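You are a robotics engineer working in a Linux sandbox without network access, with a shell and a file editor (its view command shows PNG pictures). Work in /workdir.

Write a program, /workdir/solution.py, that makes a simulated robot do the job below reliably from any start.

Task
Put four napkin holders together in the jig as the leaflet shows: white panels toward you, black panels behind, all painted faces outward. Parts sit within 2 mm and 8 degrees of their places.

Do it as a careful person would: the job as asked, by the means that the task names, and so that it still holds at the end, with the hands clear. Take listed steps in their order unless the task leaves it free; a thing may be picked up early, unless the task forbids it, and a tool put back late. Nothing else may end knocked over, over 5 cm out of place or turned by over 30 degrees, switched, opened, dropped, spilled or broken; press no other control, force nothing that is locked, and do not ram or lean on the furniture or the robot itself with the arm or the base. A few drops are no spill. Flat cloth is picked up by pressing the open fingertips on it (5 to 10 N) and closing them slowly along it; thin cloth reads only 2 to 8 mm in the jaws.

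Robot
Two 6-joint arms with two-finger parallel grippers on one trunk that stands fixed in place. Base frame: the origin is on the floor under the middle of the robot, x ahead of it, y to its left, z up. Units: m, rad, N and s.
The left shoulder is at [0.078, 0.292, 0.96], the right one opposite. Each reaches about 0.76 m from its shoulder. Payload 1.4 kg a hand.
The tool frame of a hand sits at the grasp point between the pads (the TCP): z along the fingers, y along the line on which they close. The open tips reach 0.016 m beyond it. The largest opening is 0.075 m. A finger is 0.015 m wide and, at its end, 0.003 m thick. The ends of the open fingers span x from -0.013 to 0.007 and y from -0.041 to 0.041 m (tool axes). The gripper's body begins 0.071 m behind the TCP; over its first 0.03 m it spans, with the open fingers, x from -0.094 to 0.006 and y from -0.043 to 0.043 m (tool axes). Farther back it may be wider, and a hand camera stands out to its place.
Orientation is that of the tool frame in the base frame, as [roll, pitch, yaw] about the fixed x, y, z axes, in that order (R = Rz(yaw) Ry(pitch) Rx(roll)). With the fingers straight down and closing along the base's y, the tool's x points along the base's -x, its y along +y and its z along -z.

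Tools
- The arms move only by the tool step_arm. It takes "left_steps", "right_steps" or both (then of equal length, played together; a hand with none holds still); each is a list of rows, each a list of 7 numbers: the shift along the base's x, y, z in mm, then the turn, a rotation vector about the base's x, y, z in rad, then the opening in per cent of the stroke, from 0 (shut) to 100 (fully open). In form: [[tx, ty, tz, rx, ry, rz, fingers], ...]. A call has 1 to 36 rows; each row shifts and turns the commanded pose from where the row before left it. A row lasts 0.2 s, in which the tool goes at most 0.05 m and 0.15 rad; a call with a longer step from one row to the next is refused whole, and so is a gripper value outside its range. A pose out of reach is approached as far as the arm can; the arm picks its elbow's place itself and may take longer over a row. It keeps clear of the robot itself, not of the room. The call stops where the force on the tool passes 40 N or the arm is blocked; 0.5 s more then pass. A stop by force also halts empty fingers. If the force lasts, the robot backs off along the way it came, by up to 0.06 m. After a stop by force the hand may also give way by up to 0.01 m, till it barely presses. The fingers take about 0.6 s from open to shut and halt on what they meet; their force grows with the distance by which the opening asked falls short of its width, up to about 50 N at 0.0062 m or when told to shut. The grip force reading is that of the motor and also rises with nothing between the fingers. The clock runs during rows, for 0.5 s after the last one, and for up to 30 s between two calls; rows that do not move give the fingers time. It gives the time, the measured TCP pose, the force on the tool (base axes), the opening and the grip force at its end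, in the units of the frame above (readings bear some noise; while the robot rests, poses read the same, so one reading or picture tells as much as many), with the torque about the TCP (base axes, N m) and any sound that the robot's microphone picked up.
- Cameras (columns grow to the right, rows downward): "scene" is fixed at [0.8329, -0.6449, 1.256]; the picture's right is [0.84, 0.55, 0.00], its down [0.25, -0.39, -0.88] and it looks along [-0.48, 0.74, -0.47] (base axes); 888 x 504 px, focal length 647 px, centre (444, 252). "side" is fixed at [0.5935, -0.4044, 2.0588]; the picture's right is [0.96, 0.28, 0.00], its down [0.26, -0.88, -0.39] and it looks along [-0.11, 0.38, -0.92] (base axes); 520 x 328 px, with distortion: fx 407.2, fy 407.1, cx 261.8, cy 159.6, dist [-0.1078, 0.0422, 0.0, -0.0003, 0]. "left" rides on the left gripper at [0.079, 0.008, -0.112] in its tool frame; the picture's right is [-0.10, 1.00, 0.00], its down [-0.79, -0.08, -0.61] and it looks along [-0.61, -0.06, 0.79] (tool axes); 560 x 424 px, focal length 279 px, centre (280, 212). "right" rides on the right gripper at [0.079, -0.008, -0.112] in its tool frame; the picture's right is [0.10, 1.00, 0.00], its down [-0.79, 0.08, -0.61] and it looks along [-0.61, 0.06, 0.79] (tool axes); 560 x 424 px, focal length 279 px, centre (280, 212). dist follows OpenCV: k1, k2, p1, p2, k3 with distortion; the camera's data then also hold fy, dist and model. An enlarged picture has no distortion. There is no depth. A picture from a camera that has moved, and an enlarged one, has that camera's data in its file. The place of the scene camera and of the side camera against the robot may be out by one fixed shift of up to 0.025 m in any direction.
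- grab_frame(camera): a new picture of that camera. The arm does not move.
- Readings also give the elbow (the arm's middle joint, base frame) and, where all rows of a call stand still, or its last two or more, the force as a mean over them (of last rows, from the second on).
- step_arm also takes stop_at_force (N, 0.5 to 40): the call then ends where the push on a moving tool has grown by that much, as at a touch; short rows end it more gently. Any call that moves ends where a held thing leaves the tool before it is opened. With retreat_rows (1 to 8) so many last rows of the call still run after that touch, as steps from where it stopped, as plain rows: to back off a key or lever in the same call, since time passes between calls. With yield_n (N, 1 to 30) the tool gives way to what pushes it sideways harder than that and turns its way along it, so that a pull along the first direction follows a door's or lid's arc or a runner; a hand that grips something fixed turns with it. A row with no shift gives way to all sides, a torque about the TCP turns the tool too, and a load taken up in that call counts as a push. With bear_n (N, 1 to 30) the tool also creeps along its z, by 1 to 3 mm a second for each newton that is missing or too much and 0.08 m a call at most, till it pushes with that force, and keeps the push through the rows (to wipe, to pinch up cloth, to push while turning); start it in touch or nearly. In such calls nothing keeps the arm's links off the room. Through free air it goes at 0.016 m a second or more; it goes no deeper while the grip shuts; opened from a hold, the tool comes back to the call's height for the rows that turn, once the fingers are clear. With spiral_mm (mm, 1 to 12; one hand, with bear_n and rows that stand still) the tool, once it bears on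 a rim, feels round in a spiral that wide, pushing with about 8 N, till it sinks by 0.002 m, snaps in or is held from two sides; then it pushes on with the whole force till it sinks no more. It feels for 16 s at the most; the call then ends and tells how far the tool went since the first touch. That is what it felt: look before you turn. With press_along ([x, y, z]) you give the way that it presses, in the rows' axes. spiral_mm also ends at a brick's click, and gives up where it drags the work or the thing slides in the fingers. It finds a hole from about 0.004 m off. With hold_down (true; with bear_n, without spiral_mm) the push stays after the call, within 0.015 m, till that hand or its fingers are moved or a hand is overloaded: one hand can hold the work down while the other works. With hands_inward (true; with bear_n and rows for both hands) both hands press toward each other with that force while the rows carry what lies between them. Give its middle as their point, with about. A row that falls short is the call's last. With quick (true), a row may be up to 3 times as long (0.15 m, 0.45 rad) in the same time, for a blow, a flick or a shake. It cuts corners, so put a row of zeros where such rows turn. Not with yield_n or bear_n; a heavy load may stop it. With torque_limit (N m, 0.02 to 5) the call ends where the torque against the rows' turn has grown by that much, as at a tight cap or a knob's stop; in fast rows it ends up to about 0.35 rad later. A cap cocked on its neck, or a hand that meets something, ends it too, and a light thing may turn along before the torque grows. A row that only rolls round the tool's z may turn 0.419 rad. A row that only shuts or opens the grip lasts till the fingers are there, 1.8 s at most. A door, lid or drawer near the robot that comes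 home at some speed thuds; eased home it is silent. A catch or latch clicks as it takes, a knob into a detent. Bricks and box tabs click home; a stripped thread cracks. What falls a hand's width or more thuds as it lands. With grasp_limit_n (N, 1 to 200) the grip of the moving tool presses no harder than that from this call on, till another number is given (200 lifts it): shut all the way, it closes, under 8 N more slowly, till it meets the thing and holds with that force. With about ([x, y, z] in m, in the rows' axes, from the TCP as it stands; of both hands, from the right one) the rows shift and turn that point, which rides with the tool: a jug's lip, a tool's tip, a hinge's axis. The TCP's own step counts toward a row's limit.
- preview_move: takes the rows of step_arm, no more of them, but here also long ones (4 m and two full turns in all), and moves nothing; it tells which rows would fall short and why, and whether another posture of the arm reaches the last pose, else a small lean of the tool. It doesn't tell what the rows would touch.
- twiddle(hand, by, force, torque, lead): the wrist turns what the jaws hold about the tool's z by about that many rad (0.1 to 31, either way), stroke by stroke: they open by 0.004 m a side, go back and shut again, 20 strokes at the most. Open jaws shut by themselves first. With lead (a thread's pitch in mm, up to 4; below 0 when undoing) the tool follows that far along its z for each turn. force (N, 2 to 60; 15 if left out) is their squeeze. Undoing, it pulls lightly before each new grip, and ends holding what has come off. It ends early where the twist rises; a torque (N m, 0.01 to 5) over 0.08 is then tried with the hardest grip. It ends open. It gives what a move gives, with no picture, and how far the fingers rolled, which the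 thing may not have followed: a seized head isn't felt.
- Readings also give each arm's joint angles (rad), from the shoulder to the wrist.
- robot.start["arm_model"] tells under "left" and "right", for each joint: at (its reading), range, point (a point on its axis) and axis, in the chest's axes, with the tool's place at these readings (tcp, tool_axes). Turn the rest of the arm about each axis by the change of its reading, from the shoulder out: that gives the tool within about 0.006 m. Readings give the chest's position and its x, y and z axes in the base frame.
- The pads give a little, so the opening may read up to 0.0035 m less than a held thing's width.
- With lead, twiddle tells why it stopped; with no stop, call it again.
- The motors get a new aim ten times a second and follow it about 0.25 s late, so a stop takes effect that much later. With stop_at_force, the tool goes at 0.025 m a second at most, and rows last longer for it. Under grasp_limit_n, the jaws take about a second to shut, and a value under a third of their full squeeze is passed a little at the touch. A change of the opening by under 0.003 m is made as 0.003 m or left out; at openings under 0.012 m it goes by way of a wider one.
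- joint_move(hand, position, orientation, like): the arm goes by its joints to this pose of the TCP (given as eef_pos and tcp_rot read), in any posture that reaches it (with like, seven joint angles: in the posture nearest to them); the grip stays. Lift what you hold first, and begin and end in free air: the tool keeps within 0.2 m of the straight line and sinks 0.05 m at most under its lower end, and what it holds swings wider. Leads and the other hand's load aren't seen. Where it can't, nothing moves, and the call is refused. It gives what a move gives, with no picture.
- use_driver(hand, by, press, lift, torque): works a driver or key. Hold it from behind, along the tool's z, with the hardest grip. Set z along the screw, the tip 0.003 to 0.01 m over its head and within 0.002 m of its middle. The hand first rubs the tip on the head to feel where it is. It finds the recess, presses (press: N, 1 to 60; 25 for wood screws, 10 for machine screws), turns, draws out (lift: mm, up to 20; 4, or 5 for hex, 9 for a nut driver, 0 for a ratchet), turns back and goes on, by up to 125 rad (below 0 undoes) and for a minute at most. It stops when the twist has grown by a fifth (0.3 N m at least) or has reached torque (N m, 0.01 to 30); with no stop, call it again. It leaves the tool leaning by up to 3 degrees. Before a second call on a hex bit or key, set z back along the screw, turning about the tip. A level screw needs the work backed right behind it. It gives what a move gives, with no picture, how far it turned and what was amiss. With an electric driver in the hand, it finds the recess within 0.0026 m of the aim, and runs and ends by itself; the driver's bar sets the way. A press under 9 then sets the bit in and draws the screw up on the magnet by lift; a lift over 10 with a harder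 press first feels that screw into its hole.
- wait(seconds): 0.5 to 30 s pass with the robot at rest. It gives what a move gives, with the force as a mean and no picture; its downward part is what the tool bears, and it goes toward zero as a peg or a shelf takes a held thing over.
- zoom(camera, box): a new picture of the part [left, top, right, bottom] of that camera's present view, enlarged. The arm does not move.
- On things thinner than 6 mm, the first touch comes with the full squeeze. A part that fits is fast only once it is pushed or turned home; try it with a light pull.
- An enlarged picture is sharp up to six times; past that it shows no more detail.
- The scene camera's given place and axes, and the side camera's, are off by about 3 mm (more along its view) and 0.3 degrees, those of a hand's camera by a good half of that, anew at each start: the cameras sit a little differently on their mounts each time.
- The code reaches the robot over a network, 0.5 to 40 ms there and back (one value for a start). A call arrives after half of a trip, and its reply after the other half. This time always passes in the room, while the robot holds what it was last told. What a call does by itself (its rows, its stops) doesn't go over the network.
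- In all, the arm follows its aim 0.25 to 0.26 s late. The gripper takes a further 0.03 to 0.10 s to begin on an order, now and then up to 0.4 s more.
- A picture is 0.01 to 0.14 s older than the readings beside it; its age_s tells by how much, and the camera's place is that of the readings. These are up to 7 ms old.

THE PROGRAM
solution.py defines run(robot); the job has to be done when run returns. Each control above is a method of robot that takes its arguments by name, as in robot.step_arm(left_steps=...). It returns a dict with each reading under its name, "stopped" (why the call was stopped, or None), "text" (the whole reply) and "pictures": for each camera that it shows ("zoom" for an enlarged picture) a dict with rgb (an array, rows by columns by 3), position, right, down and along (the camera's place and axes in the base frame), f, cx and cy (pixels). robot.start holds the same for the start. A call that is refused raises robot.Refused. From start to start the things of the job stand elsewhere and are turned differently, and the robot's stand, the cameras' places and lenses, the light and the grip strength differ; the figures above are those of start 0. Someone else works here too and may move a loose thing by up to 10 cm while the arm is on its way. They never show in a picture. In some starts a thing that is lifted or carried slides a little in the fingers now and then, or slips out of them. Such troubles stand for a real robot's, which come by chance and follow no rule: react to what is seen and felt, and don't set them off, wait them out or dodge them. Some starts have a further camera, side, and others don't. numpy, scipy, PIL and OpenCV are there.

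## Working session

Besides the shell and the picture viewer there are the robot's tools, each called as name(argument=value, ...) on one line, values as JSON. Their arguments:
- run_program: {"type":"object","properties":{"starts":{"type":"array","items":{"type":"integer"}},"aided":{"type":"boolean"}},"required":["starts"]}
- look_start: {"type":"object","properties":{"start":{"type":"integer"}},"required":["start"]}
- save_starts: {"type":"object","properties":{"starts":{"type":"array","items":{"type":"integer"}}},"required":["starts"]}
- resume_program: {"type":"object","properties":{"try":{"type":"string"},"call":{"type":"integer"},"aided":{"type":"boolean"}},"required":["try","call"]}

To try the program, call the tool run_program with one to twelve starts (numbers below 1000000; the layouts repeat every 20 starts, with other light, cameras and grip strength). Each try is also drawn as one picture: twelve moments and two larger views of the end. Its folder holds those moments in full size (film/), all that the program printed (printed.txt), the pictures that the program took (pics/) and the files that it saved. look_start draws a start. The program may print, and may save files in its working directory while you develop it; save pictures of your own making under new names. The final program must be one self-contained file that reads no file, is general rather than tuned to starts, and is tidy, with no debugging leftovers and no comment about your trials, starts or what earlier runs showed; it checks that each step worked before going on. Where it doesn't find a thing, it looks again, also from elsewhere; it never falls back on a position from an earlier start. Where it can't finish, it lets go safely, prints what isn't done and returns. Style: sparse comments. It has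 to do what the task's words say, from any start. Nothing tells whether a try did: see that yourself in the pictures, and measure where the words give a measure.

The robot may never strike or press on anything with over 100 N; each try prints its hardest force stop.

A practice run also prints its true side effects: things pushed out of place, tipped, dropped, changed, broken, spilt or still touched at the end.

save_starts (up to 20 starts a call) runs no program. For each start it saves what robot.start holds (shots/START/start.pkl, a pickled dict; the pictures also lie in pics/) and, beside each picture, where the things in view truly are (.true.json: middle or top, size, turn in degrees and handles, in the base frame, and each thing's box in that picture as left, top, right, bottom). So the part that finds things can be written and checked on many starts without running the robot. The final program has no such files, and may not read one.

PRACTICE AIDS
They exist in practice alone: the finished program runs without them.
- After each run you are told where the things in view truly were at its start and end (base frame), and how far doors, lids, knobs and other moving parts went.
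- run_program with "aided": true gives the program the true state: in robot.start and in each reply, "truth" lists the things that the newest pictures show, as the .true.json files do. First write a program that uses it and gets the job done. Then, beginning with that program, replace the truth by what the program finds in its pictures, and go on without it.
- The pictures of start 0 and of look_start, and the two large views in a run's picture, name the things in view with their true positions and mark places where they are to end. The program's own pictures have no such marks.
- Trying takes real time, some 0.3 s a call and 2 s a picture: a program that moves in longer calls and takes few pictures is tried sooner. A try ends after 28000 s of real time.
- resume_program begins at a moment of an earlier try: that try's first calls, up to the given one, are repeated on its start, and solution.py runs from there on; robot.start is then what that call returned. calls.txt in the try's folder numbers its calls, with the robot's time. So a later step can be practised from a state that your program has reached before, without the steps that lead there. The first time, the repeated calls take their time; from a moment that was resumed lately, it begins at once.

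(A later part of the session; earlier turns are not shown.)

```bash
cd /workdir && cat parts/e_cell.py parts/f_plan.py
```

```text
# ---------------------------------------------------------------- finding things

TABLE_HEIGHT = 0.74
FIELD = np.stack(np.meshgrid(np.arange(-0.57, 0.57, 0.003), np.arange(-0.23, 0.3, 0.003), 0.012), -1)[:, :, 0]


class Part(Body):
    def __init__(self, kind, T):
        super().__init__(SHAPES[kind], T)
        self.kind, self.racked, self.seat = kind, False, None
        self.skin = np.vstack([skin(solid, 25 * MM) for solid in self.solids if not solid.marking])


def matches(layers, points, reach, count):
    """Level poses, best first, at which score maps are high on some areas of a pattern and low on others.

    A layer is a map and a function that gives these two areas from the pattern's |x| and |y|.
    """
    pitch = points[0, 1, 0] - points[0, 0, 0]
    x, y = np.meshgrid(*[np.arange(-int(reach / pitch), int(reach / pitch) + 1) * pitch] * 2)
    angles = np.arange(0, math.pi, 5 * DEG)
    merits = np.zeros((len(angles), *points.shape[:2]))
    for merit, c, s in zip(merits, np.cos(angles), np.sin(angles)):
        for score, areas in layers:
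            high, low = areas(abs(c * x + s * y), abs(c * y - s * x))
            kernel = 0.65 * high / high.sum() - 0.35 * low / low.sum()
            merit += cv2.filter2D(np.float32(score), -1, kernel, borderType=cv2.BORDER_CONSTANT)
    for _ in range(count):
        k, row, column = np.unravel_index(merits.argmax(), merits.shape)
        yield shift(*points[row, column]) @ rot("z", angles[k]), merits[k, row, column]
        merits[:, norm(points - points[row, column], axis=2) < 0.04] = -1


def framed(half_length, half_width, band):
    def areas(x, y):
        beyond = np.maximum(x - half_length, y - half_width)
        return beyond < 0, (beyond >= 0) & (beyond < band)
    return areas


def bare_table(x, y):
    covered = (y < 0.092) & ((x < 0.135) | (abs(x - 0.23) < 0.063) | (abs(x - 0.375) < 0.045))
    return (x < 0.47) & (y < 0.15) & ~covered, covered


def tone(rgb):
    """Colour features in which shade counts for less than hue."""
    r, g, b = np.moveaxis(np.log(np.asarray(rgb) + 10.0), -1, 0)
    return np.stack([r - g, b - g, 0.5 * g], -1)


def likeness(seen, expected, colour):
    """From -1 where a pixel looks as expected to 1 where it has this colour."""
    seen, expected, colour = tone(seen), tone(expected), tone(colour)
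    contrast = ((colour - expected) ** 2).sum(-1)
    score = (((seen - expected) ** 2).sum(-1) - ((seen - colour) ** 2).sum(-1)) / (contrast + 1e-6)
    return np.clip(1.5 * score, -1, 1) * (contrast > 0.04)


def balanced(view):
    """The picture, scaled so that the table has its usual green."""
    pixels = view.rgb[::4, ::4].reshape(-1, 3)
    green = pixels[(pixels[:, 1] > 1.2 * pixels[:, 0]) & (pixels[:, 1] > 1.12 * pixels[:, 2]) & (pixels[:, 1] > 40)]
    return GREEN / np.percentile(green, 60, axis=0) if len(green) > 100 else np.ones(3)


class Cell:
    """The robot, and all that is known of what stands before it."""

    def __init__(self, robot):
        self.robot, self.rig, self.parts = robot, None, []
        self.station = Body(station_solids())
        self.leaflet = Body(leaflet_solids(330), shift(y=0.11))
        self.arms = left, right = Arm(self, "left"), Arm(self, "right")
        left.other, right.other = right, left
        for kind, x in (("white", -0.23), ("black", 0.23)):
            for y in (-0.072, -0.024, 0.024, 0.072):
                self.parts.append(Part(kind, shift(x, y, 0.0115)))
                self.parts[-1].racked = True

    def note(self, reply):
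        for arm in self.arms:
            before = arm.q
            arm.read(reply)
            if self.rig:
                self.rig.moved(arm, arm.q - before)
        self.sync()

    def sync(self):
        for arm in self.arms:
            if arm.load:
                arm.load.T = arm.tool @ inv(arm.grasp)

    def shoot(self, camera, box=None):
        if box is None:
            return View(self.robot.grab_frame(camera=camera)["pictures"][camera])
        return View(self.robot.zoom(camera=camera, box=[float(x) for x in box])["pictures"]["zoom"])

    def scene(self, *without):
        held = [arm.load for arm in self.arms]
        return [self.station, self.leaflet] + [part for part in self.parts if part not in held + list(without)]

    def trunk(self):
        return Body(TRUNK, self.rig.floor() @ shift(*self.robot.start["chest position"]))

    def obstacles(self, arm, *without):
        load = [arm.other.load] if arm.other.load and arm.other.load not in without else []
        return self.scene(*without) + [self.trunk()] + arm.other.bodies() + load

    def spot_station(self, view, doubt):
        """The station's pose in the robot's base frame, if this picture shows it."""
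        points = np.stack(np.meshgrid(np.arange(0.1, 1.0, 0.005), np.arange(-0.8, 0.8, 0.005), TABLE_HEIGHT + 0.014), -1)
        points, view.T = points[:, :, 0], view.stated
        pixels, depth = view.project(points)
        r, g, b = np.moveaxis(view.sample(pixels) * balanced(view), -1, 0)
        wood = (r > 1.05 * g) & (g > 0.7 * r) & (b < 0.65 * r) & (r > 90)
        shown = view.holds(pixels) & (depth > 0)
        layers = [(np.where(wood, 1, -1) * shown, framed(0.135, 0.095, 0.03)),
                  (np.where((g > 1.15 * r) & (g > 1.1 * b), 1.5, -1.5) * shown, bare_table)]
        for T, _ in matches(layers, points, 0.5, 4):
            T = T @ shift(z=-0.014) @ rot("z", 0 if T[:2, 1] @ T[:2, 3] > 0 else math.pi)
            view.T = inv(T) @ view.stated
            whole = Body(self.station.solids + [moved(solid, part.T) for part in self.parts for solid in part.solids])
            for prior in (doubt, spread(3, 1)):
                result = fit_body([view], whole, [], prior)
            found = T @ whole.T
            if result.share > 0.45 and result.count > 120:
                return shift(*found[:2, 3], TABLE_HEIGHT) @ rot("z", math.atan2(found[1, 0], found[0, 0]))
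        return None

    def find_station(self):
        station = self.spot_station(View(self.robot.start["pictures"]["scene"]), spread(12, (0.4, 0.4, 2)))
        rough = station is None
        for swing in (0, -0.5, 0.5):
            for arm in self.arms:
                if station is None:
                    arm.sweep(arm.rest * [0, 1, 1, 1, 1, 1] + [swing, 0.2, -0.2, -0.3, 0, 0])
                    station = self.spot_station(self.shoot(arm.side), spread(10, 3))
        if station is None:
            raise Setback("the jig is not to be seen")
        self.rig = Rig(station, rough)

    def scene_view(self):
        view = self.shoot("scene")
        view.T = self.rig.floor() @ view.stated
        view.covers = [body for arm in self.arms for body in arm.bodies()] + [self.trunk()]
        view.placed = fit_camera([view], [self.station], self.scene(), spread(14, 0.4)).share > 0.45
        return view

    def find_leaflet(self, views):
        x, y, yaw = grid(np.arange(-0.16, 0.17, 0.01), np.arange(0.09, 0.33, 0.008), np.arange(-24, 25, 3) * DEG)
        tries = shift(x, y) @ rot("z", yaw)
        along, up = grid(np.linspace(-0.2, 0.2, 9), [0.03, 0.1, 0.2, 0.35, 0.6])
        face = np.c_[along, up * 0.134, up * 0.265]
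        beside = np.vstack([face[abs(along) > 0.19] * [1.1, 1, 1], face[up < 0.05] * [1, 0, 0] - [0, 0.01, 0]])
        merit = 0
        for view in views:
            pixels = np.stack(np.meshgrid(*(np.arange(0, n, 4.0) for n in view.size)), -1)
            score = likeness(view.sample(pixels) * balanced(view), GREEN, PAPER) * (view.cast(pixels, view.covers)[2] < 0)
            for points, sign in ((face, 1), (beside, -1)):
                pixels, depth = view.project(carry(tries, points))
                column, row = np.moveaxis(np.clip(pixels, 0, view.size - 4).astype(int) // 4, -1, 0)
                merit += sign * (score[row, column] * view.holds(pixels) * (depth > 0)).mean(1)
        scene, most = [body for body in self.scene() if body is not self.leaflet], 30
        for T in (tries[np.argmax(merit)], self.leaflet.T):
            leaflet = Body(leaflet_solids(), T)
            result = fit_body(views, leaflet, scene, spread((12, 6, 0.5), (0.2, 0.2, 2)))
            if result.share > 0.4 and result.count > most:
                self.leaflet, most = leaflet, result.count

    def loose(self, kind=None):
        return [part for part in self.scene()[2:] if not part.seat and kind in (None, part.kind)]

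    def refit(self, part, views, priors):
        """Correct a part's pose from pictures: True if it is there, False if it is gone, None if it is hidden."""
        before = part.T
        for prior in priors:
            result = fit_body(views, part, self.scene(), prior)
            if result.share > 0.62 and result.count > 20:
                return True
            part.T = before
        return False if result.total > 30 and result.share < 0.4 else None

    def discover(self, view):
        """Update the loose parts from this picture; returns where it shows the table well."""
        for part in self.loose():
            if not part.racked and self.refit(part, [view], [spread(2, 2), spread(5, 5)]) is False:
                self.parts.remove(part)
        pixels, depth = view.project(FIELD)
        _, expected, owner = view.cast(pixels, self.scene() + view.covers)
        visible = view.holds(pixels) & (depth > 0) & (owner <= 0)
        score = likeness(view.sample(pixels) * balanced(view), expected, WHITE) * visible
        for T, merit in matches([(score, framed(0.05, 0.025, 0.012))], FIELD, 0.072, 5):
            if merit < 0.35 or sum(part.kind == "base" for part in self.parts) == 4:
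                break
            ray = np.r_[(T - view.T)[:3, 3] / (T - view.T)[2, 3], 0, 0, 0]
            for height in np.arange(0.0055, 0.04, 0.001):
                part = Part("base", nudged(T, ray * (height - T[2, 3])))
                if clearance(carry(part.T, part.skin)[None], 0, [self.station])[0] > -0.5 * MM:
                    break
            fit_body([view], part, self.scene(), spread((4, 4, 1), (8, 8, 4), T) + np.outer(ray, ray) * (6 * MM) ** 2)
            result = fit_body([view], part, self.scene(), spread(2, 4))
            if result.share > 0.7 and result.count > 55 and clearance(part.T[None, None, :3, 3], 0, self.parts)[0] > 0:
                self.parts.append(part)
        return cv2.erode(np.uint8(visible), np.ones((17, 17))) > 0

    def nearest_arms(self, point):
        return sorted(self.arms, key=lambda arm: norm((self.rig.floor() @ arm.root)[:2, 3] - point[:2]))

    def search(self, satisfied, unseen=None):
        """Look over the table, first where most of it is unseen, till enough is found."""
        unseen = np.ones(FIELD.shape[:2]) if unseen is None else unseen
        for _ in range(14):
            if satisfied():
                return
            worth = cv2.GaussianBlur(unseen * (FIELD[..., 1] < 0.2), (0, 0), 20, borderType=cv2.BORDER_CONSTANT)
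            spot = FIELD[np.unravel_index(worth.argmax(), worth.shape)]
            unseen *= np.where(norm(FIELD - spot, axis=2) < 0.08, 0.5, 1)
            for arm in self.nearest_arms(spot):
                try:
                    arm.other.park()
                    view = arm.face([spot], span=(0.26, 0.33))
                except Setback:
                    continue
                self.views.append(view)
                unseen *= np.where(self.discover(view), 0.1, 1)
                break

    def survey(self):
        self.views = [self.scene_view()]
        if self.views[0].placed:
            self.find_leaflet(self.views)
        unseen = np.ones(FIELD.shape[:2])
        for arm in self.nearest_arms(np.zeros(3))[::-1]:
            for attempt in range(4):
                arm.other.park()
                view = arm.face([[0, 0, 0.02]], span=(0.32, 0.38))
                if view.placed and not arm.calibrated:
                    self.discover(view)
                    arm.calibrate()
                    view = arm.locate()
                if view.placed and (arm.calibrated or attempt > 1):
                    break
            else:
                raise Setback(f"the {arm.side} hand's camera does not make out the jig")
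            self.views.append(view)
            self.find_leaflet(self.views)
            unseen *= np.where(self.discover(view), 0.1, 1)
        self.search(lambda: len(self.loose("base")) == 4, unseen)

# ---------------------------------------------------------------- choosing grips

WIDTH = {"base": 0.05, "white": 0.003, "black": 0.003}
HALF_TURN = rot("z", math.pi)


class Grips:
    """Tool poses in a part's frame, the width that they hold, and what speaks against each."""

    def __init__(self, poses, width, cost):
        self.poses, self.width, self.cost = poses, width, cost
        self.opening = min(width + 0.011, STROKE)

    def where(self, chosen):
        return Grips(self.poses[chosen], self.width, self.cost[chosen])


def edge_grips():
    """Across a lying base, with the fingertips just short of its underside."""
    along, tilt, cant, flip = grid(np.array([0, 4, -4, 15, -15, 28, -28, 36, -36, 42, -42]) * MM,
                                   np.arange(-52, 53, 6.5) * DEG, np.array([0, 9, -9, 18, -18]) * DEG, [0, math.pi])
    height = -4.7 * MM + 6.3 * MM * abs(np.sin(tilt)) - 22 * MM * abs(np.sin(cant))
    poses = shift(along, 0, height) @ rot("x", cant) @ rot("z", flip) @ rot("y", math.pi + tilt) @ shift(z=-0.016)
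    return Grips(poses, 0.05, tilt ** 2 + 20 * abs(along) + 8 * abs(cant))


def face_grips():
    """On the faces of a panel, from all round its rim."""
    rim = np.array([(x, z) for x in (-38, -26, -13, 0, 13, 26, 38) for z in (11, 57)]
                   + [(x, z) for x in (-38, 38) for z in (26, 42)]) * MM
    spot, tilt, flip = grid(range(len(rim)), np.arange(-180, 180, 7.5) * DEG, [0, math.pi])
    x, z = rim[spot.astype(int)].T
    poses = shift(x, 0, z) @ rot("y", math.pi + tilt) @ rot("z", flip)
    tips, roots = (carry(poses, [[0, 0, depth]])[:, 0] - [0, 0, 0.0344] for depth in (0.016, -0.024))
    fits = (abs(tips[:, 0]) < 0.044) & (abs(tips[:, 2]) < 0.028) & ((abs(roots[:, 0]) > 0.05) | (abs(roots[:, 2]) > 0.0344))
    return Grips(poses, 0.003, 0.5 * tilt ** 2 + 15 * abs(x)).where(fits)


GRIPS = {"base": edge_grips(), "white": face_grips(), "black": face_grips()}


class Place:
    """Where a part belongs: a pocket of the jig, or a pair of slots in the base that lies in a pocket."""

    def __init__(self, kind, T, pocket=None):
        self.kind, self.local, self.pocket, self.part = kind, T, pocket, None

    @property
    def T(self):
        if self.pocket is None:
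            return self.local
        return (self.pocket.part.T if self.pocket.part else self.pocket.local) @ self.local

    def variants(self):
        return [self.T, self.T @ HALF_TURN] if self.kind == "base" else [self.T]


def rise(kind):
    """How far a part is lifted before it travels."""
    return 0.045 if kind == "base" else 0.095


def effort(arm, tools, opening, lift, bodies):
    """Cost of working at each tool pose and rising from it; infinite where the arm cannot."""
    q = arm.joints(shift(z=np.array([0, 0.15, 0.5, 1]) * lift)[:, None] @ tools)
    margin = leeway(q).min(0)
    able = np.flatnonzero(margin > 0)
    for level in q:
        if len(able):
            able = able[arm.room(level[able], bodies, opening) > -0.4 * MM]
    cost = np.full(len(tools), np.inf)
    cost[able] = 0.15 / (margin[able] + 0.05)
    return cost


class Planner:
    def __init__(self, cell):
        self.cell = cell

    def surroundings(self, *without):
        return self.cell.scene(*without) + [self.cell.trunk()]

    def picking(self, arm, part, grips):
        cost = effort(arm, part.T @ grips.poses, grips.opening, rise(part.kind), self.surroundings(part))
        return cost + grips.cost

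    def placing(self, arm, place, grips, part):
        """Cost of setting a part in its place with each grip, for each way round."""
        cost = np.array([effort(arm, T @ grips.poses, grips.opening - 0.003, rise(place.kind), self.surroundings(part))
                         for T in place.variants()])
        steady = (abs(grips.poses[:, 0, 3]) < 0.031) & (grips.poses[:, 2, 2] < -0.6)
        return np.where(steady, cost + grips.cost, np.inf)

    def blocked(self, place, part):
        others = [other for other in self.cell.loose() if other is not part]
        column = np.vstack([carry(shift(z=z) @ place.T, part.skin) for z in (0, 0.006, 0.012)])
        return clearance(column[None], 0, others)[0] < 3 * MM

    def fetch(self, part, places):
        """The cheapest way to pick a part up: its cost, the arm and the grip. Grips that can set it in come first."""
        grips, options = GRIPS[part.kind], []
        for arm in self.cell.arms:
            cost = self.picking(arm, part, grips)
            able = np.flatnonzero(np.isfinite(cost))
            if not len(able):
                continue
            onward = np.full(len(able), 20.0)
            if part.kind != "base":
                final = self.setters(arm.other, places[0], part, 5)
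                spare = [self.apart(grip, grips.where(able)) for grip in final.poses] if final else [0 * able]
                onward += 20 * (np.max(spare, axis=0) < 4 * MM)
            for place in places:
                if not self.blocked(place, part):
                    onward = np.minimum(onward, self.placing(arm, place, grips.where(able), part).min(0))
            best = np.argmin(cost[able] + onward)
            options.append((cost[able[best]] + onward[best], arm, grips.poses[able[best]]))
        return min(options, key=lambda option: option[0], default=None)

    def setters(self, arm, place, part, count=40):
        """The grips with which this arm can set a part in its place."""
        grips = GRIPS[part.kind]
        cost = self.placing(arm, place, grips, part).min(0)
        order = np.argsort(cost)[:min(count, np.isfinite(cost).sum())]
        return Grips(grips.poses[order], grips.width, cost[order]) if len(order) else None

    def resting_spot(self, arm, pockets):
        """A tool pose that lays the held base on free table, whence it can be taken to a pocket."""
        part, bodies = arm.load, self.surroundings()
        x, y, yaw = grid(np.arange(-0.42, 0.43, 0.03), np.arange(-0.16, 0.17, 0.025), np.arange(0, 360, 15) * DEG)
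        spots = shift(x, y, 0.0055) @ rot("z", yaw)
        rim = carry(spots, part.skin * [1, 1, 0] + [0, 0, 0.004])
        spots = spots[(rim[..., 1].min(1) > -0.195) & (clearance(rim, 0, bodies) > 9 * MM)]
        closing = arm.grasp[:3, 1] * np.sign(arm.grasp[1, 1])
        grasp = rot("x", -math.atan2(closing[2], closing[1])) @ arm.grasp
        lowest = carry(grasp, np.vstack([hand_skin(0.061)[0], arm.cargo]))[:, 2].min()
        grasp = shift(z=-0.005 - lowest) @ grasp
        cost = effort(arm, spots @ grasp, 0.061, 0.045, bodies)
        spots, cost = spots[np.isfinite(cost)], cost[np.isfinite(cost)]
        onward = np.full(len(spots), np.inf)
        for taker in self.cell.arms:
            for grips in filter(None, (self.setters(taker, pocket, part, 4) for pocket in pockets)):
                for grip, extra in zip(grips.poses, grips.cost):
                    onward = np.minimum(onward, effort(taker, spots @ grip, grips.opening + 0.008, 0.045, bodies) + extra)
        if not np.isfinite(onward).any():
            raise Setback("no free spot to lay a base on")
        return spots[np.argmin(cost + onward)] @ grasp

    @staticmethod
    def apart(grasp, grips):
        """Which grips keep a second hand clear of the one that holds the part, also on its way in."""
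        first = Body(finger_solids(0.024) + PALM, shift(z=1) @ grasp)
        points, margins = hand_skin(0.026)
        tools = shift(z=1) @ grips.poses
        room = [clearance(carry(tools @ shift(z=-back), points), margins + 4 * MM, [first]) for back in (0, 0.02, 0.045)]
        return np.min(room, axis=0)

    def meeting(self, giver, place):
        """Where the giver should hold its part out, and the grip with which the other hand takes it."""
        taker, part, floor = giver.other, giver.load, self.cell.rig.floor()
        grips = self.setters(taker, place, part)
        if grips is None:
            grips, final = GRIPS[part.kind], self.setters(giver, place, part)
            if final is None:
                raise Setback("neither hand reaches the place")
            spare = np.max([self.apart(grip, grips) for grip in final.poses[:3]], axis=0)
            grips = Grips(grips.poses, grips.width, -100 * spare).where(spare > 2 * MM)
        spare = self.apart(giver.grasp, grips)
        grips = Grips(grips.poses, grips.width, grips.cost - 100 * spare).where(spare > 0)
        grips = grips.where(np.argsort(grips.cost + random.uniform(0, 0.3, len(grips.cost)))[:40])

        count = 15000
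        poses = shift(*carry(floor, random.uniform((0.28, -0.15, 0.9), (0.5, 0.15, 1.03), (count, 3))).T)
        poses[:, :3, :3] = Rotation.random(count, random).as_matrix()
        ways = shift(z=np.array([0, -0.05]))[:, None]
        own = leeway(giver.joints(poses @ giver.grasp @ ways)).min(0)
        keep = (own > 0.15) & (poses[:, 1, 3] > -0.16)
        poses, own = poses[keep], own[keep]
        q = giver.joints(poses @ giver.grasp)
        tools = poses[:, None] @ grips.poses
        other = leeway(taker.joints(tools @ ways[:, None])).min(0)
        cost = 0.3 / np.maximum(other, 1e-3) + grips.cost + (0.3 / own + abs(q - giver.q) @ LEVERS + 4 * poses[:, 2, 3])[:, None]
        bodies = self.surroundings()
        for i, k in zip(*np.unravel_index(np.argsort(cost, axis=None)[:200], cost.shape)):
            way = taker.joints(tools[i, k] @ ways[:, 0])
            if (other[i, k] > 0.1 and giver.room(q[i, None], bodies, cargo=giver.cargo)[0] > TRANSIT
                    and taker.room(way, bodies + giver.bodies(q[i])[1:]).min() > 1.5 * TRANSIT):
                return q[i], grips.poses[k]
        raise Setback("the hands find no way to meet")
```

```bash
cd /workdir && cat parts/g_job.py dev/debug.py dev/main_t.py dev/build.sh
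```

```text
# ---------------------------------------------------------------- the job

def amiss(A, B):
    """One length for how far two poses differ."""
    step = gap(A, B)
    return norm(step[:3]) + 0.04 * norm(step[3:])


def squared(grasp):
    """A grasp as the closed jaws make it: on the part's middle plane and square to it."""
    axis = grasp[:3, 1] * np.sign(grasp[1, 1])
    return nudged(grasp, np.r_[0, -grasp[1, 3], 0, np.cross(axis, [0, 1, 0])])


class Job:
    def __init__(self, robot):
        self.cell = Cell(robot)
        self.plan = Planner(self.cell)
        self.pockets = [Place("base", shift(x, y, 0.0177)) for y in (0.046, -0.046) for x in (-0.064, 0.064)]
        sides = [("black", shift(y=0.02) @ HALF_TURN), ("white", shift(y=-0.02))]
        self.slots = [Place(kind, T, pocket) for row in (self.pockets[:2], self.pockets[2:])
                      for kind, T in sides for pocket in row]

    @staticmethod
    def steer(arm, goal, look, near, tries=4, **options):
        """Move and look in turns till the tool is near its goal."""
        for _ in range(tries):
            stopped = arm.move(goal(), **options)
            look()
            if amiss(arm.tool, goal()) < near:
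                return True
            if stopped:
                break
        return False

    def sight(self, arm, part):
        wide = arm.locate()
        close = arm.shoot(arm.frame(carry(part.T, part.corners), 190))
        priors = [spread((1, 0.3, 0.2), (1, 0.2, 0.3))] if part.racked else [spread(2, 3), spread(6, 7)]
        if self.cell.refit(part, [close], priors) is False:
            self.cell.parts.remove(part)
            self.cell.discover(wide)
            raise Setback(f"the {part.kind} part is no longer where it was")

    def clasp(self, arm, part, width):
        arm.grip(0)
        if not width - 0.0045 < arm.opening < width + 0.003 or arm.opening < 0.0008:
            raise Setback(f"the {arm.side} hand did not get the {part.kind} part")
        arm.load, arm.grasp, part.racked = part, squared(inv(part.T) @ arm.tool), False
        self.cell.sync()

    def pick(self, arm, part, grip):
        grips, lift, planned = GRIPS[part.kind], rise(part.kind), part.T
        arm.other.park()
        for opening in np.minimum(grips.opening + np.array([0.009, 0.004, 0]), STROKE):
            if np.isfinite(effort(arm, part.T @ grip[None], opening, lift, self.plan.surroundings(part))[0]):
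                break
        arm.grip(opening)
        arm.travel(arm.joints(shift(z=lift) @ part.T @ grip))
        self.sight(arm, part)
        if amiss(planned, part.T) > 5 * MM:
            return
        hover = 0.016 if part.kind == "base" else 0.04
        self.steer(arm, lambda: shift(z=hover) @ part.T @ grip, lambda: self.sight(arm, part), 1.8 * MM)
        self.steer(arm, lambda: part.T @ grip, arm.locate, 1.5 * MM, 3, pace=5 * MM, stop_at_force=20)
        self.clasp(arm, part, grips.width)
        start = arm.tool
        arm.move(shift(z=0.018) @ start, pace=4 * MM)
        arm.move(shift(z=lift) @ start)

    def gauge(self, arm, views, loose):
        """Correct the held part's pose in the hand from pictures."""
        part, priors = arm.load, [spread(0.5, 0.4), spread((3, 1, 3), (1.5, 3, 1), arm.load.T), spread(6, 6)]
        seen = self.cell.refit(part, views, priors[loose:])
        arm.grasp = inv(part.T) @ arm.tool
        return seen

    def release(self, arm, lift, spare=0.009):
        part, start = arm.load, arm.tool
        arm.grip(WIDTH[part.kind] + spare)
        arm.load = None
        arm.move(shift(z=lift) @ start, pace=8 * MM)

    def stage(self, arm):
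        """Lay the held base on the table."""
        spot = self.plan.resting_spot(arm, [pocket for pocket in self.pockets if not pocket.part])
        arm.other.park()
        arm.travel(arm.joints(shift(z=0.045) @ spot))
        arm.locate()
        self.steer(arm, lambda: spot, arm.locate, 1.5 * MM, 3, pace=6 * MM, stop_at_force=20)
        self.release(arm, 0.045)

    def hand_over(self, giver, place):
        taker, part = giver.other, giver.load
        q, grip = self.plan.meeting(giver, place)
        taker.park()
        giver.travel(q)
        giver.locate()
        taker.grip(0.026)
        standoff = grip @ shift(z=-0.05)
        towards = (part.T @ standoff @ taker.mount - part.T)[:3, 3]
        normal = part.T[:3, 1] * np.sign(part.T[:3, 1] @ (towards / norm(towards) + [0, 0, 1]))
        facing = towards / norm(towards) + 0.8 * normal + [0, 0, 0.4]
        taker.face(carry(part.T, [[0, 0, 0.02]]) + 0.004 * normal, span=(0.17, 0.24), facing=facing / norm(facing))

        def look(loose=1):
            return self.gauge(giver, [taker.shoot(taker.frame(carry(part.T, part.corners), 190))], loose)

        if not look(2):
            raise Setback("the panel is not to be made out in the hand")
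        look()
        taker.travel(taker.joints(part.T @ standoff))
        look()
        self.steer(taker, lambda: part.T @ grip @ shift(z=-0.035), look, 2.5 * MM)
        self.steer(taker, lambda: part.T @ grip, look, 1.5 * MM, 4, pace=6 * MM, stop_at_force=20)
        self.clasp(taker, part, WIDTH[part.kind])
        giver.load = None
        giver.grip(0.024)
        giver.move(giver.tool @ shift(z=-0.05), pace=8 * MM)

    def insert(self, arm, place):
        part, helper, lift = arm.load, arm.other, rise(arm.load.kind)
        cost = self.plan.placing(arm, place, Grips(arm.grasp[None], WIDTH[part.kind], 0), part)[:, 0]
        way = np.argmin(cost)
        helper.park()
        arm.travel(arm.joints(shift(z=lift) @ place.variants()[way] @ arm.grasp))
        arm.locate()
        spots = carry(place.T, grid((-0.06, 0.06), (-0.03, 0.03), (-0.005, 0.02)).T)
        if place.pocket:
            arm.move(shift(z=0.03) @ place.T @ arm.grasp)
            helper.face(carry(place.T, [[x, 0, 0.002] for x in (-0.04, 0, 0.04)]), span=(0.16, 0.24),
                        facing=np.array([0, -0.82, 0.57]), bodies=arm.bodies(arm.joints(place.T @ arm.grasp)))

        def look(loose=0):
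            views = [arm.locate(arm.frame(spots, 260))]
            if place.pocket:
                views.append(helper.locate(helper.frame(np.vstack([spots, carry(part.T, part.corners)]))))
                self.cell.refit(place.pocket.part, views, [spread((0.3, 0.3, 0.1), (0.1, 0.1, 0.3))])
            self.gauge(arm, views, loose)
            log("   LOOK err", gap(place.variants()[way], part.T) * U)

        def goal(height):
            return lambda: shift(z=height) @ place.variants()[way] @ arm.grasp

        look(1)
        depth = 0.0053 if place.pocket else 0.0038
        self.steer(arm, goal(depth + 0.008), look, 2 * MM)
        self.steer(arm, goal(depth + 0.002), look, 0.7 * MM, 6)
        arm.jog([[0, 0, -0.0015, 0, 0, 0]] * 7)
        look()
        for _ in range(4):
            error = gap(part.T, place.variants()[way])
            if error[2] > -0.6 * MM:
                break
            arm.jog([error * [1, 1, 0, 1, 1, 1] - [0, 0, 0.001, 0, 0, 0]])
            look()
        self.release(arm, 0.045)
        self.sight(arm, part)
        part.T = part.T @ (HALF_TURN if way else np.eye(4))
        log("   FINAL err", gap(place.T, part.T) * U)
        place.part, part.seat = part, place

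    def fill(self, places):
        """Get one part into one of these places."""
        cell, plan, kind = self.cell, self.plan, places[0].kind
        for _ in range(12):
            holder = next((arm for arm in cell.arms if arm.load), None)
            if holder is None:
                options = [(plan.fetch(part, places), part) for part in cell.loose(kind)]
                options = [(way[0] - 3 * part.T[1, 3] * (kind == "black") * 10, *way[1:], part) for way, part in options if way]
                if not options:
                    return False
                _, arm, grip, part = min(options, key=lambda option: option[0])
                log("PICK", arm.side, kind, six(part.T), _, six(grip))
                self.pick(arm, part, grip)
                continue
            part = holder.load
            if kind == "base":
                self.gauge(holder, [holder.shoot(holder.frame(carry(part.T, part.corners)))], 1)
            held = Grips(holder.grasp[None], WIDTH[kind], 0)
            costs = [np.inf if plan.blocked(place, part) else plan.placing(holder, place, held, part).min() for place in places]
            log("HOLD", holder.side, six(holder.grasp), costs)
            if np.isfinite(min(costs)):
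                self.insert(holder, places[np.argmin(costs)])
                return True
            if kind == "base":
                self.stage(holder)
            else:
                self.hand_over(holder, places[0])
        return False

# ---- dev only
import pickle, time, sys, traceback
np.set_printoptions(precision=2, suppress=True, linewidth=170)
U = np.repeat([1000, 1 / DEG], 3)
LOG = open("log.txt", "w"); CLOCK = [0, 0]; NPIC = [0]; DUMP = dict(fits=False)
def log(*a): print("%6.1f c%d" % tuple(CLOCK), *a, file=LOG, flush=True)
def six(T): return gap(np.eye(4), T) * U
def draw(view, targets, scene):
    im = np.clip(view.rgb[..., ::-1], 0, 255).astype(np.uint8).copy()
    e = Edges(view, targets, scene, 3, 7)
    if len(e.points):
        for p, a, b in zip(e.pixels, *e.peaks()):
            cv2.circle(im, tuple(np.rint(p * 16).astype(int)), 16, (255, 255, 0) if b > .3 and abs(a) < 1 else (0, 0, 255), -1, cv2.LINE_AA, 4)
    if view.covers:
        g = np.stack(np.meshgrid(np.arange(0, view.size[0], 4.), np.arange(0, view.size[1], 4.)), -1)
        for c in cv2.findContours((view.cast(g, view.covers)[2] >= 0).astype(np.uint8), cv2.RETR_LIST, cv2.CHAIN_APPROX_SIMPLE)[0]:
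            cv2.polylines(im, [(c * 4).astype(np.int32)], True, (255, 0, 255), 1)
    return im
def dump(view, targets, scene, tag=""):
    NPIC[0] += 1; cv2.imwrite("o%03d.jpg" % NPIC[0], draw(view, targets, scene)); return "o%03d" % NPIC[0]
_fit_camera, _fit_body, _note, _shoot = fit_camera, fit_body, Cell.note, Cell.shoot
def fit_camera(views, targets, scene, prior):
    T = views[0].T; r = _fit_camera(views, targets, scene, prior)
    log("  cam", views[0].name, "%.2f %d" % (r.share, r.count), gap(T, views[0].T) * U, dump(views[0], targets, scene) if DUMP["fits"] or r.share < .5 else ""); return r
def fit_body(views, body, scene, prior):
    T = body.T; r = _fit_body(views, body, scene, prior); sc = scene if body in scene else scene + [body]
    log("  fit", getattr(body, "kind", "-"), [v.name for v in views], "%.2f %d" % (r.share, r.count), "moved", gap(T, body.T) * U, "at", six(body.T), *([dump(v, [body], sc) for v in views] if DUMP["fits"] else [])); return r
def note(self, reply):
    CLOCK[0] = reply["time_s"]; CLOCK[1] += 1; self.reply = reply; _note(self, reply)
    if reply["stopped"]: log("  STOP", reply["stopped"][:150])
def shoot(self, camera, box=None):
    CLOCK[1] += 1; v = _shoot(self, camera, box); v.name = camera[0] + str(CLOCK[1]) + ("z" if box is not None else ""); return v
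Cell.note, Cell.shoot, View.name = note, shoot, "start"
_step = Arm.step
def step(self, rows, **o):
    T = self.tool if self.cell.rig else np.eye(4); rows = np.array(rows); r = _step(self, rows, **o); R = self.cell.rig.floor()[:3, :3] if self.cell.rig else np.eye(3); p = self.cell.reply
    log(" ", self.side[0], len(rows), "cmd", (np.kron(np.eye(2), R) @ rows.sum(0) * U).round(1), "got", (gap(T, self.tool if self.cell.rig else T) * U).round(1), "F", (R @ p[self.side + "_ft_force"]).round(), "open %.1f" % (self.opening * 1e3), o or ""); return r
Arm.step = step
def run(robot):
    DUMP["fits"]=True
    t=time.process_time();job=Job(robot);cell=job.cell
    try:
        cell.find_station();cell.survey()
        for k in range(4):
            if not job.fill([p for p in job.pockets if not p.part]): break
        for s in job.slots:
            if s.pocket.part: job.fill([s])
    except Setback as e: print("SETBACK",e)
    print("cpu %.0f"%(time.process_time()-t))
#!/bin/bash
# dev/build.sh [main]  -> dev build with logging; no argument: final build
cd /workdir
if [ -z "$1" ]; then cat parts/*.py > solution.py; else cat parts/*.py dev/debug.py dev/$1.py > solution.py; fi
python3 -c "import ast;ast.parse(open('solution.py').read())"
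```

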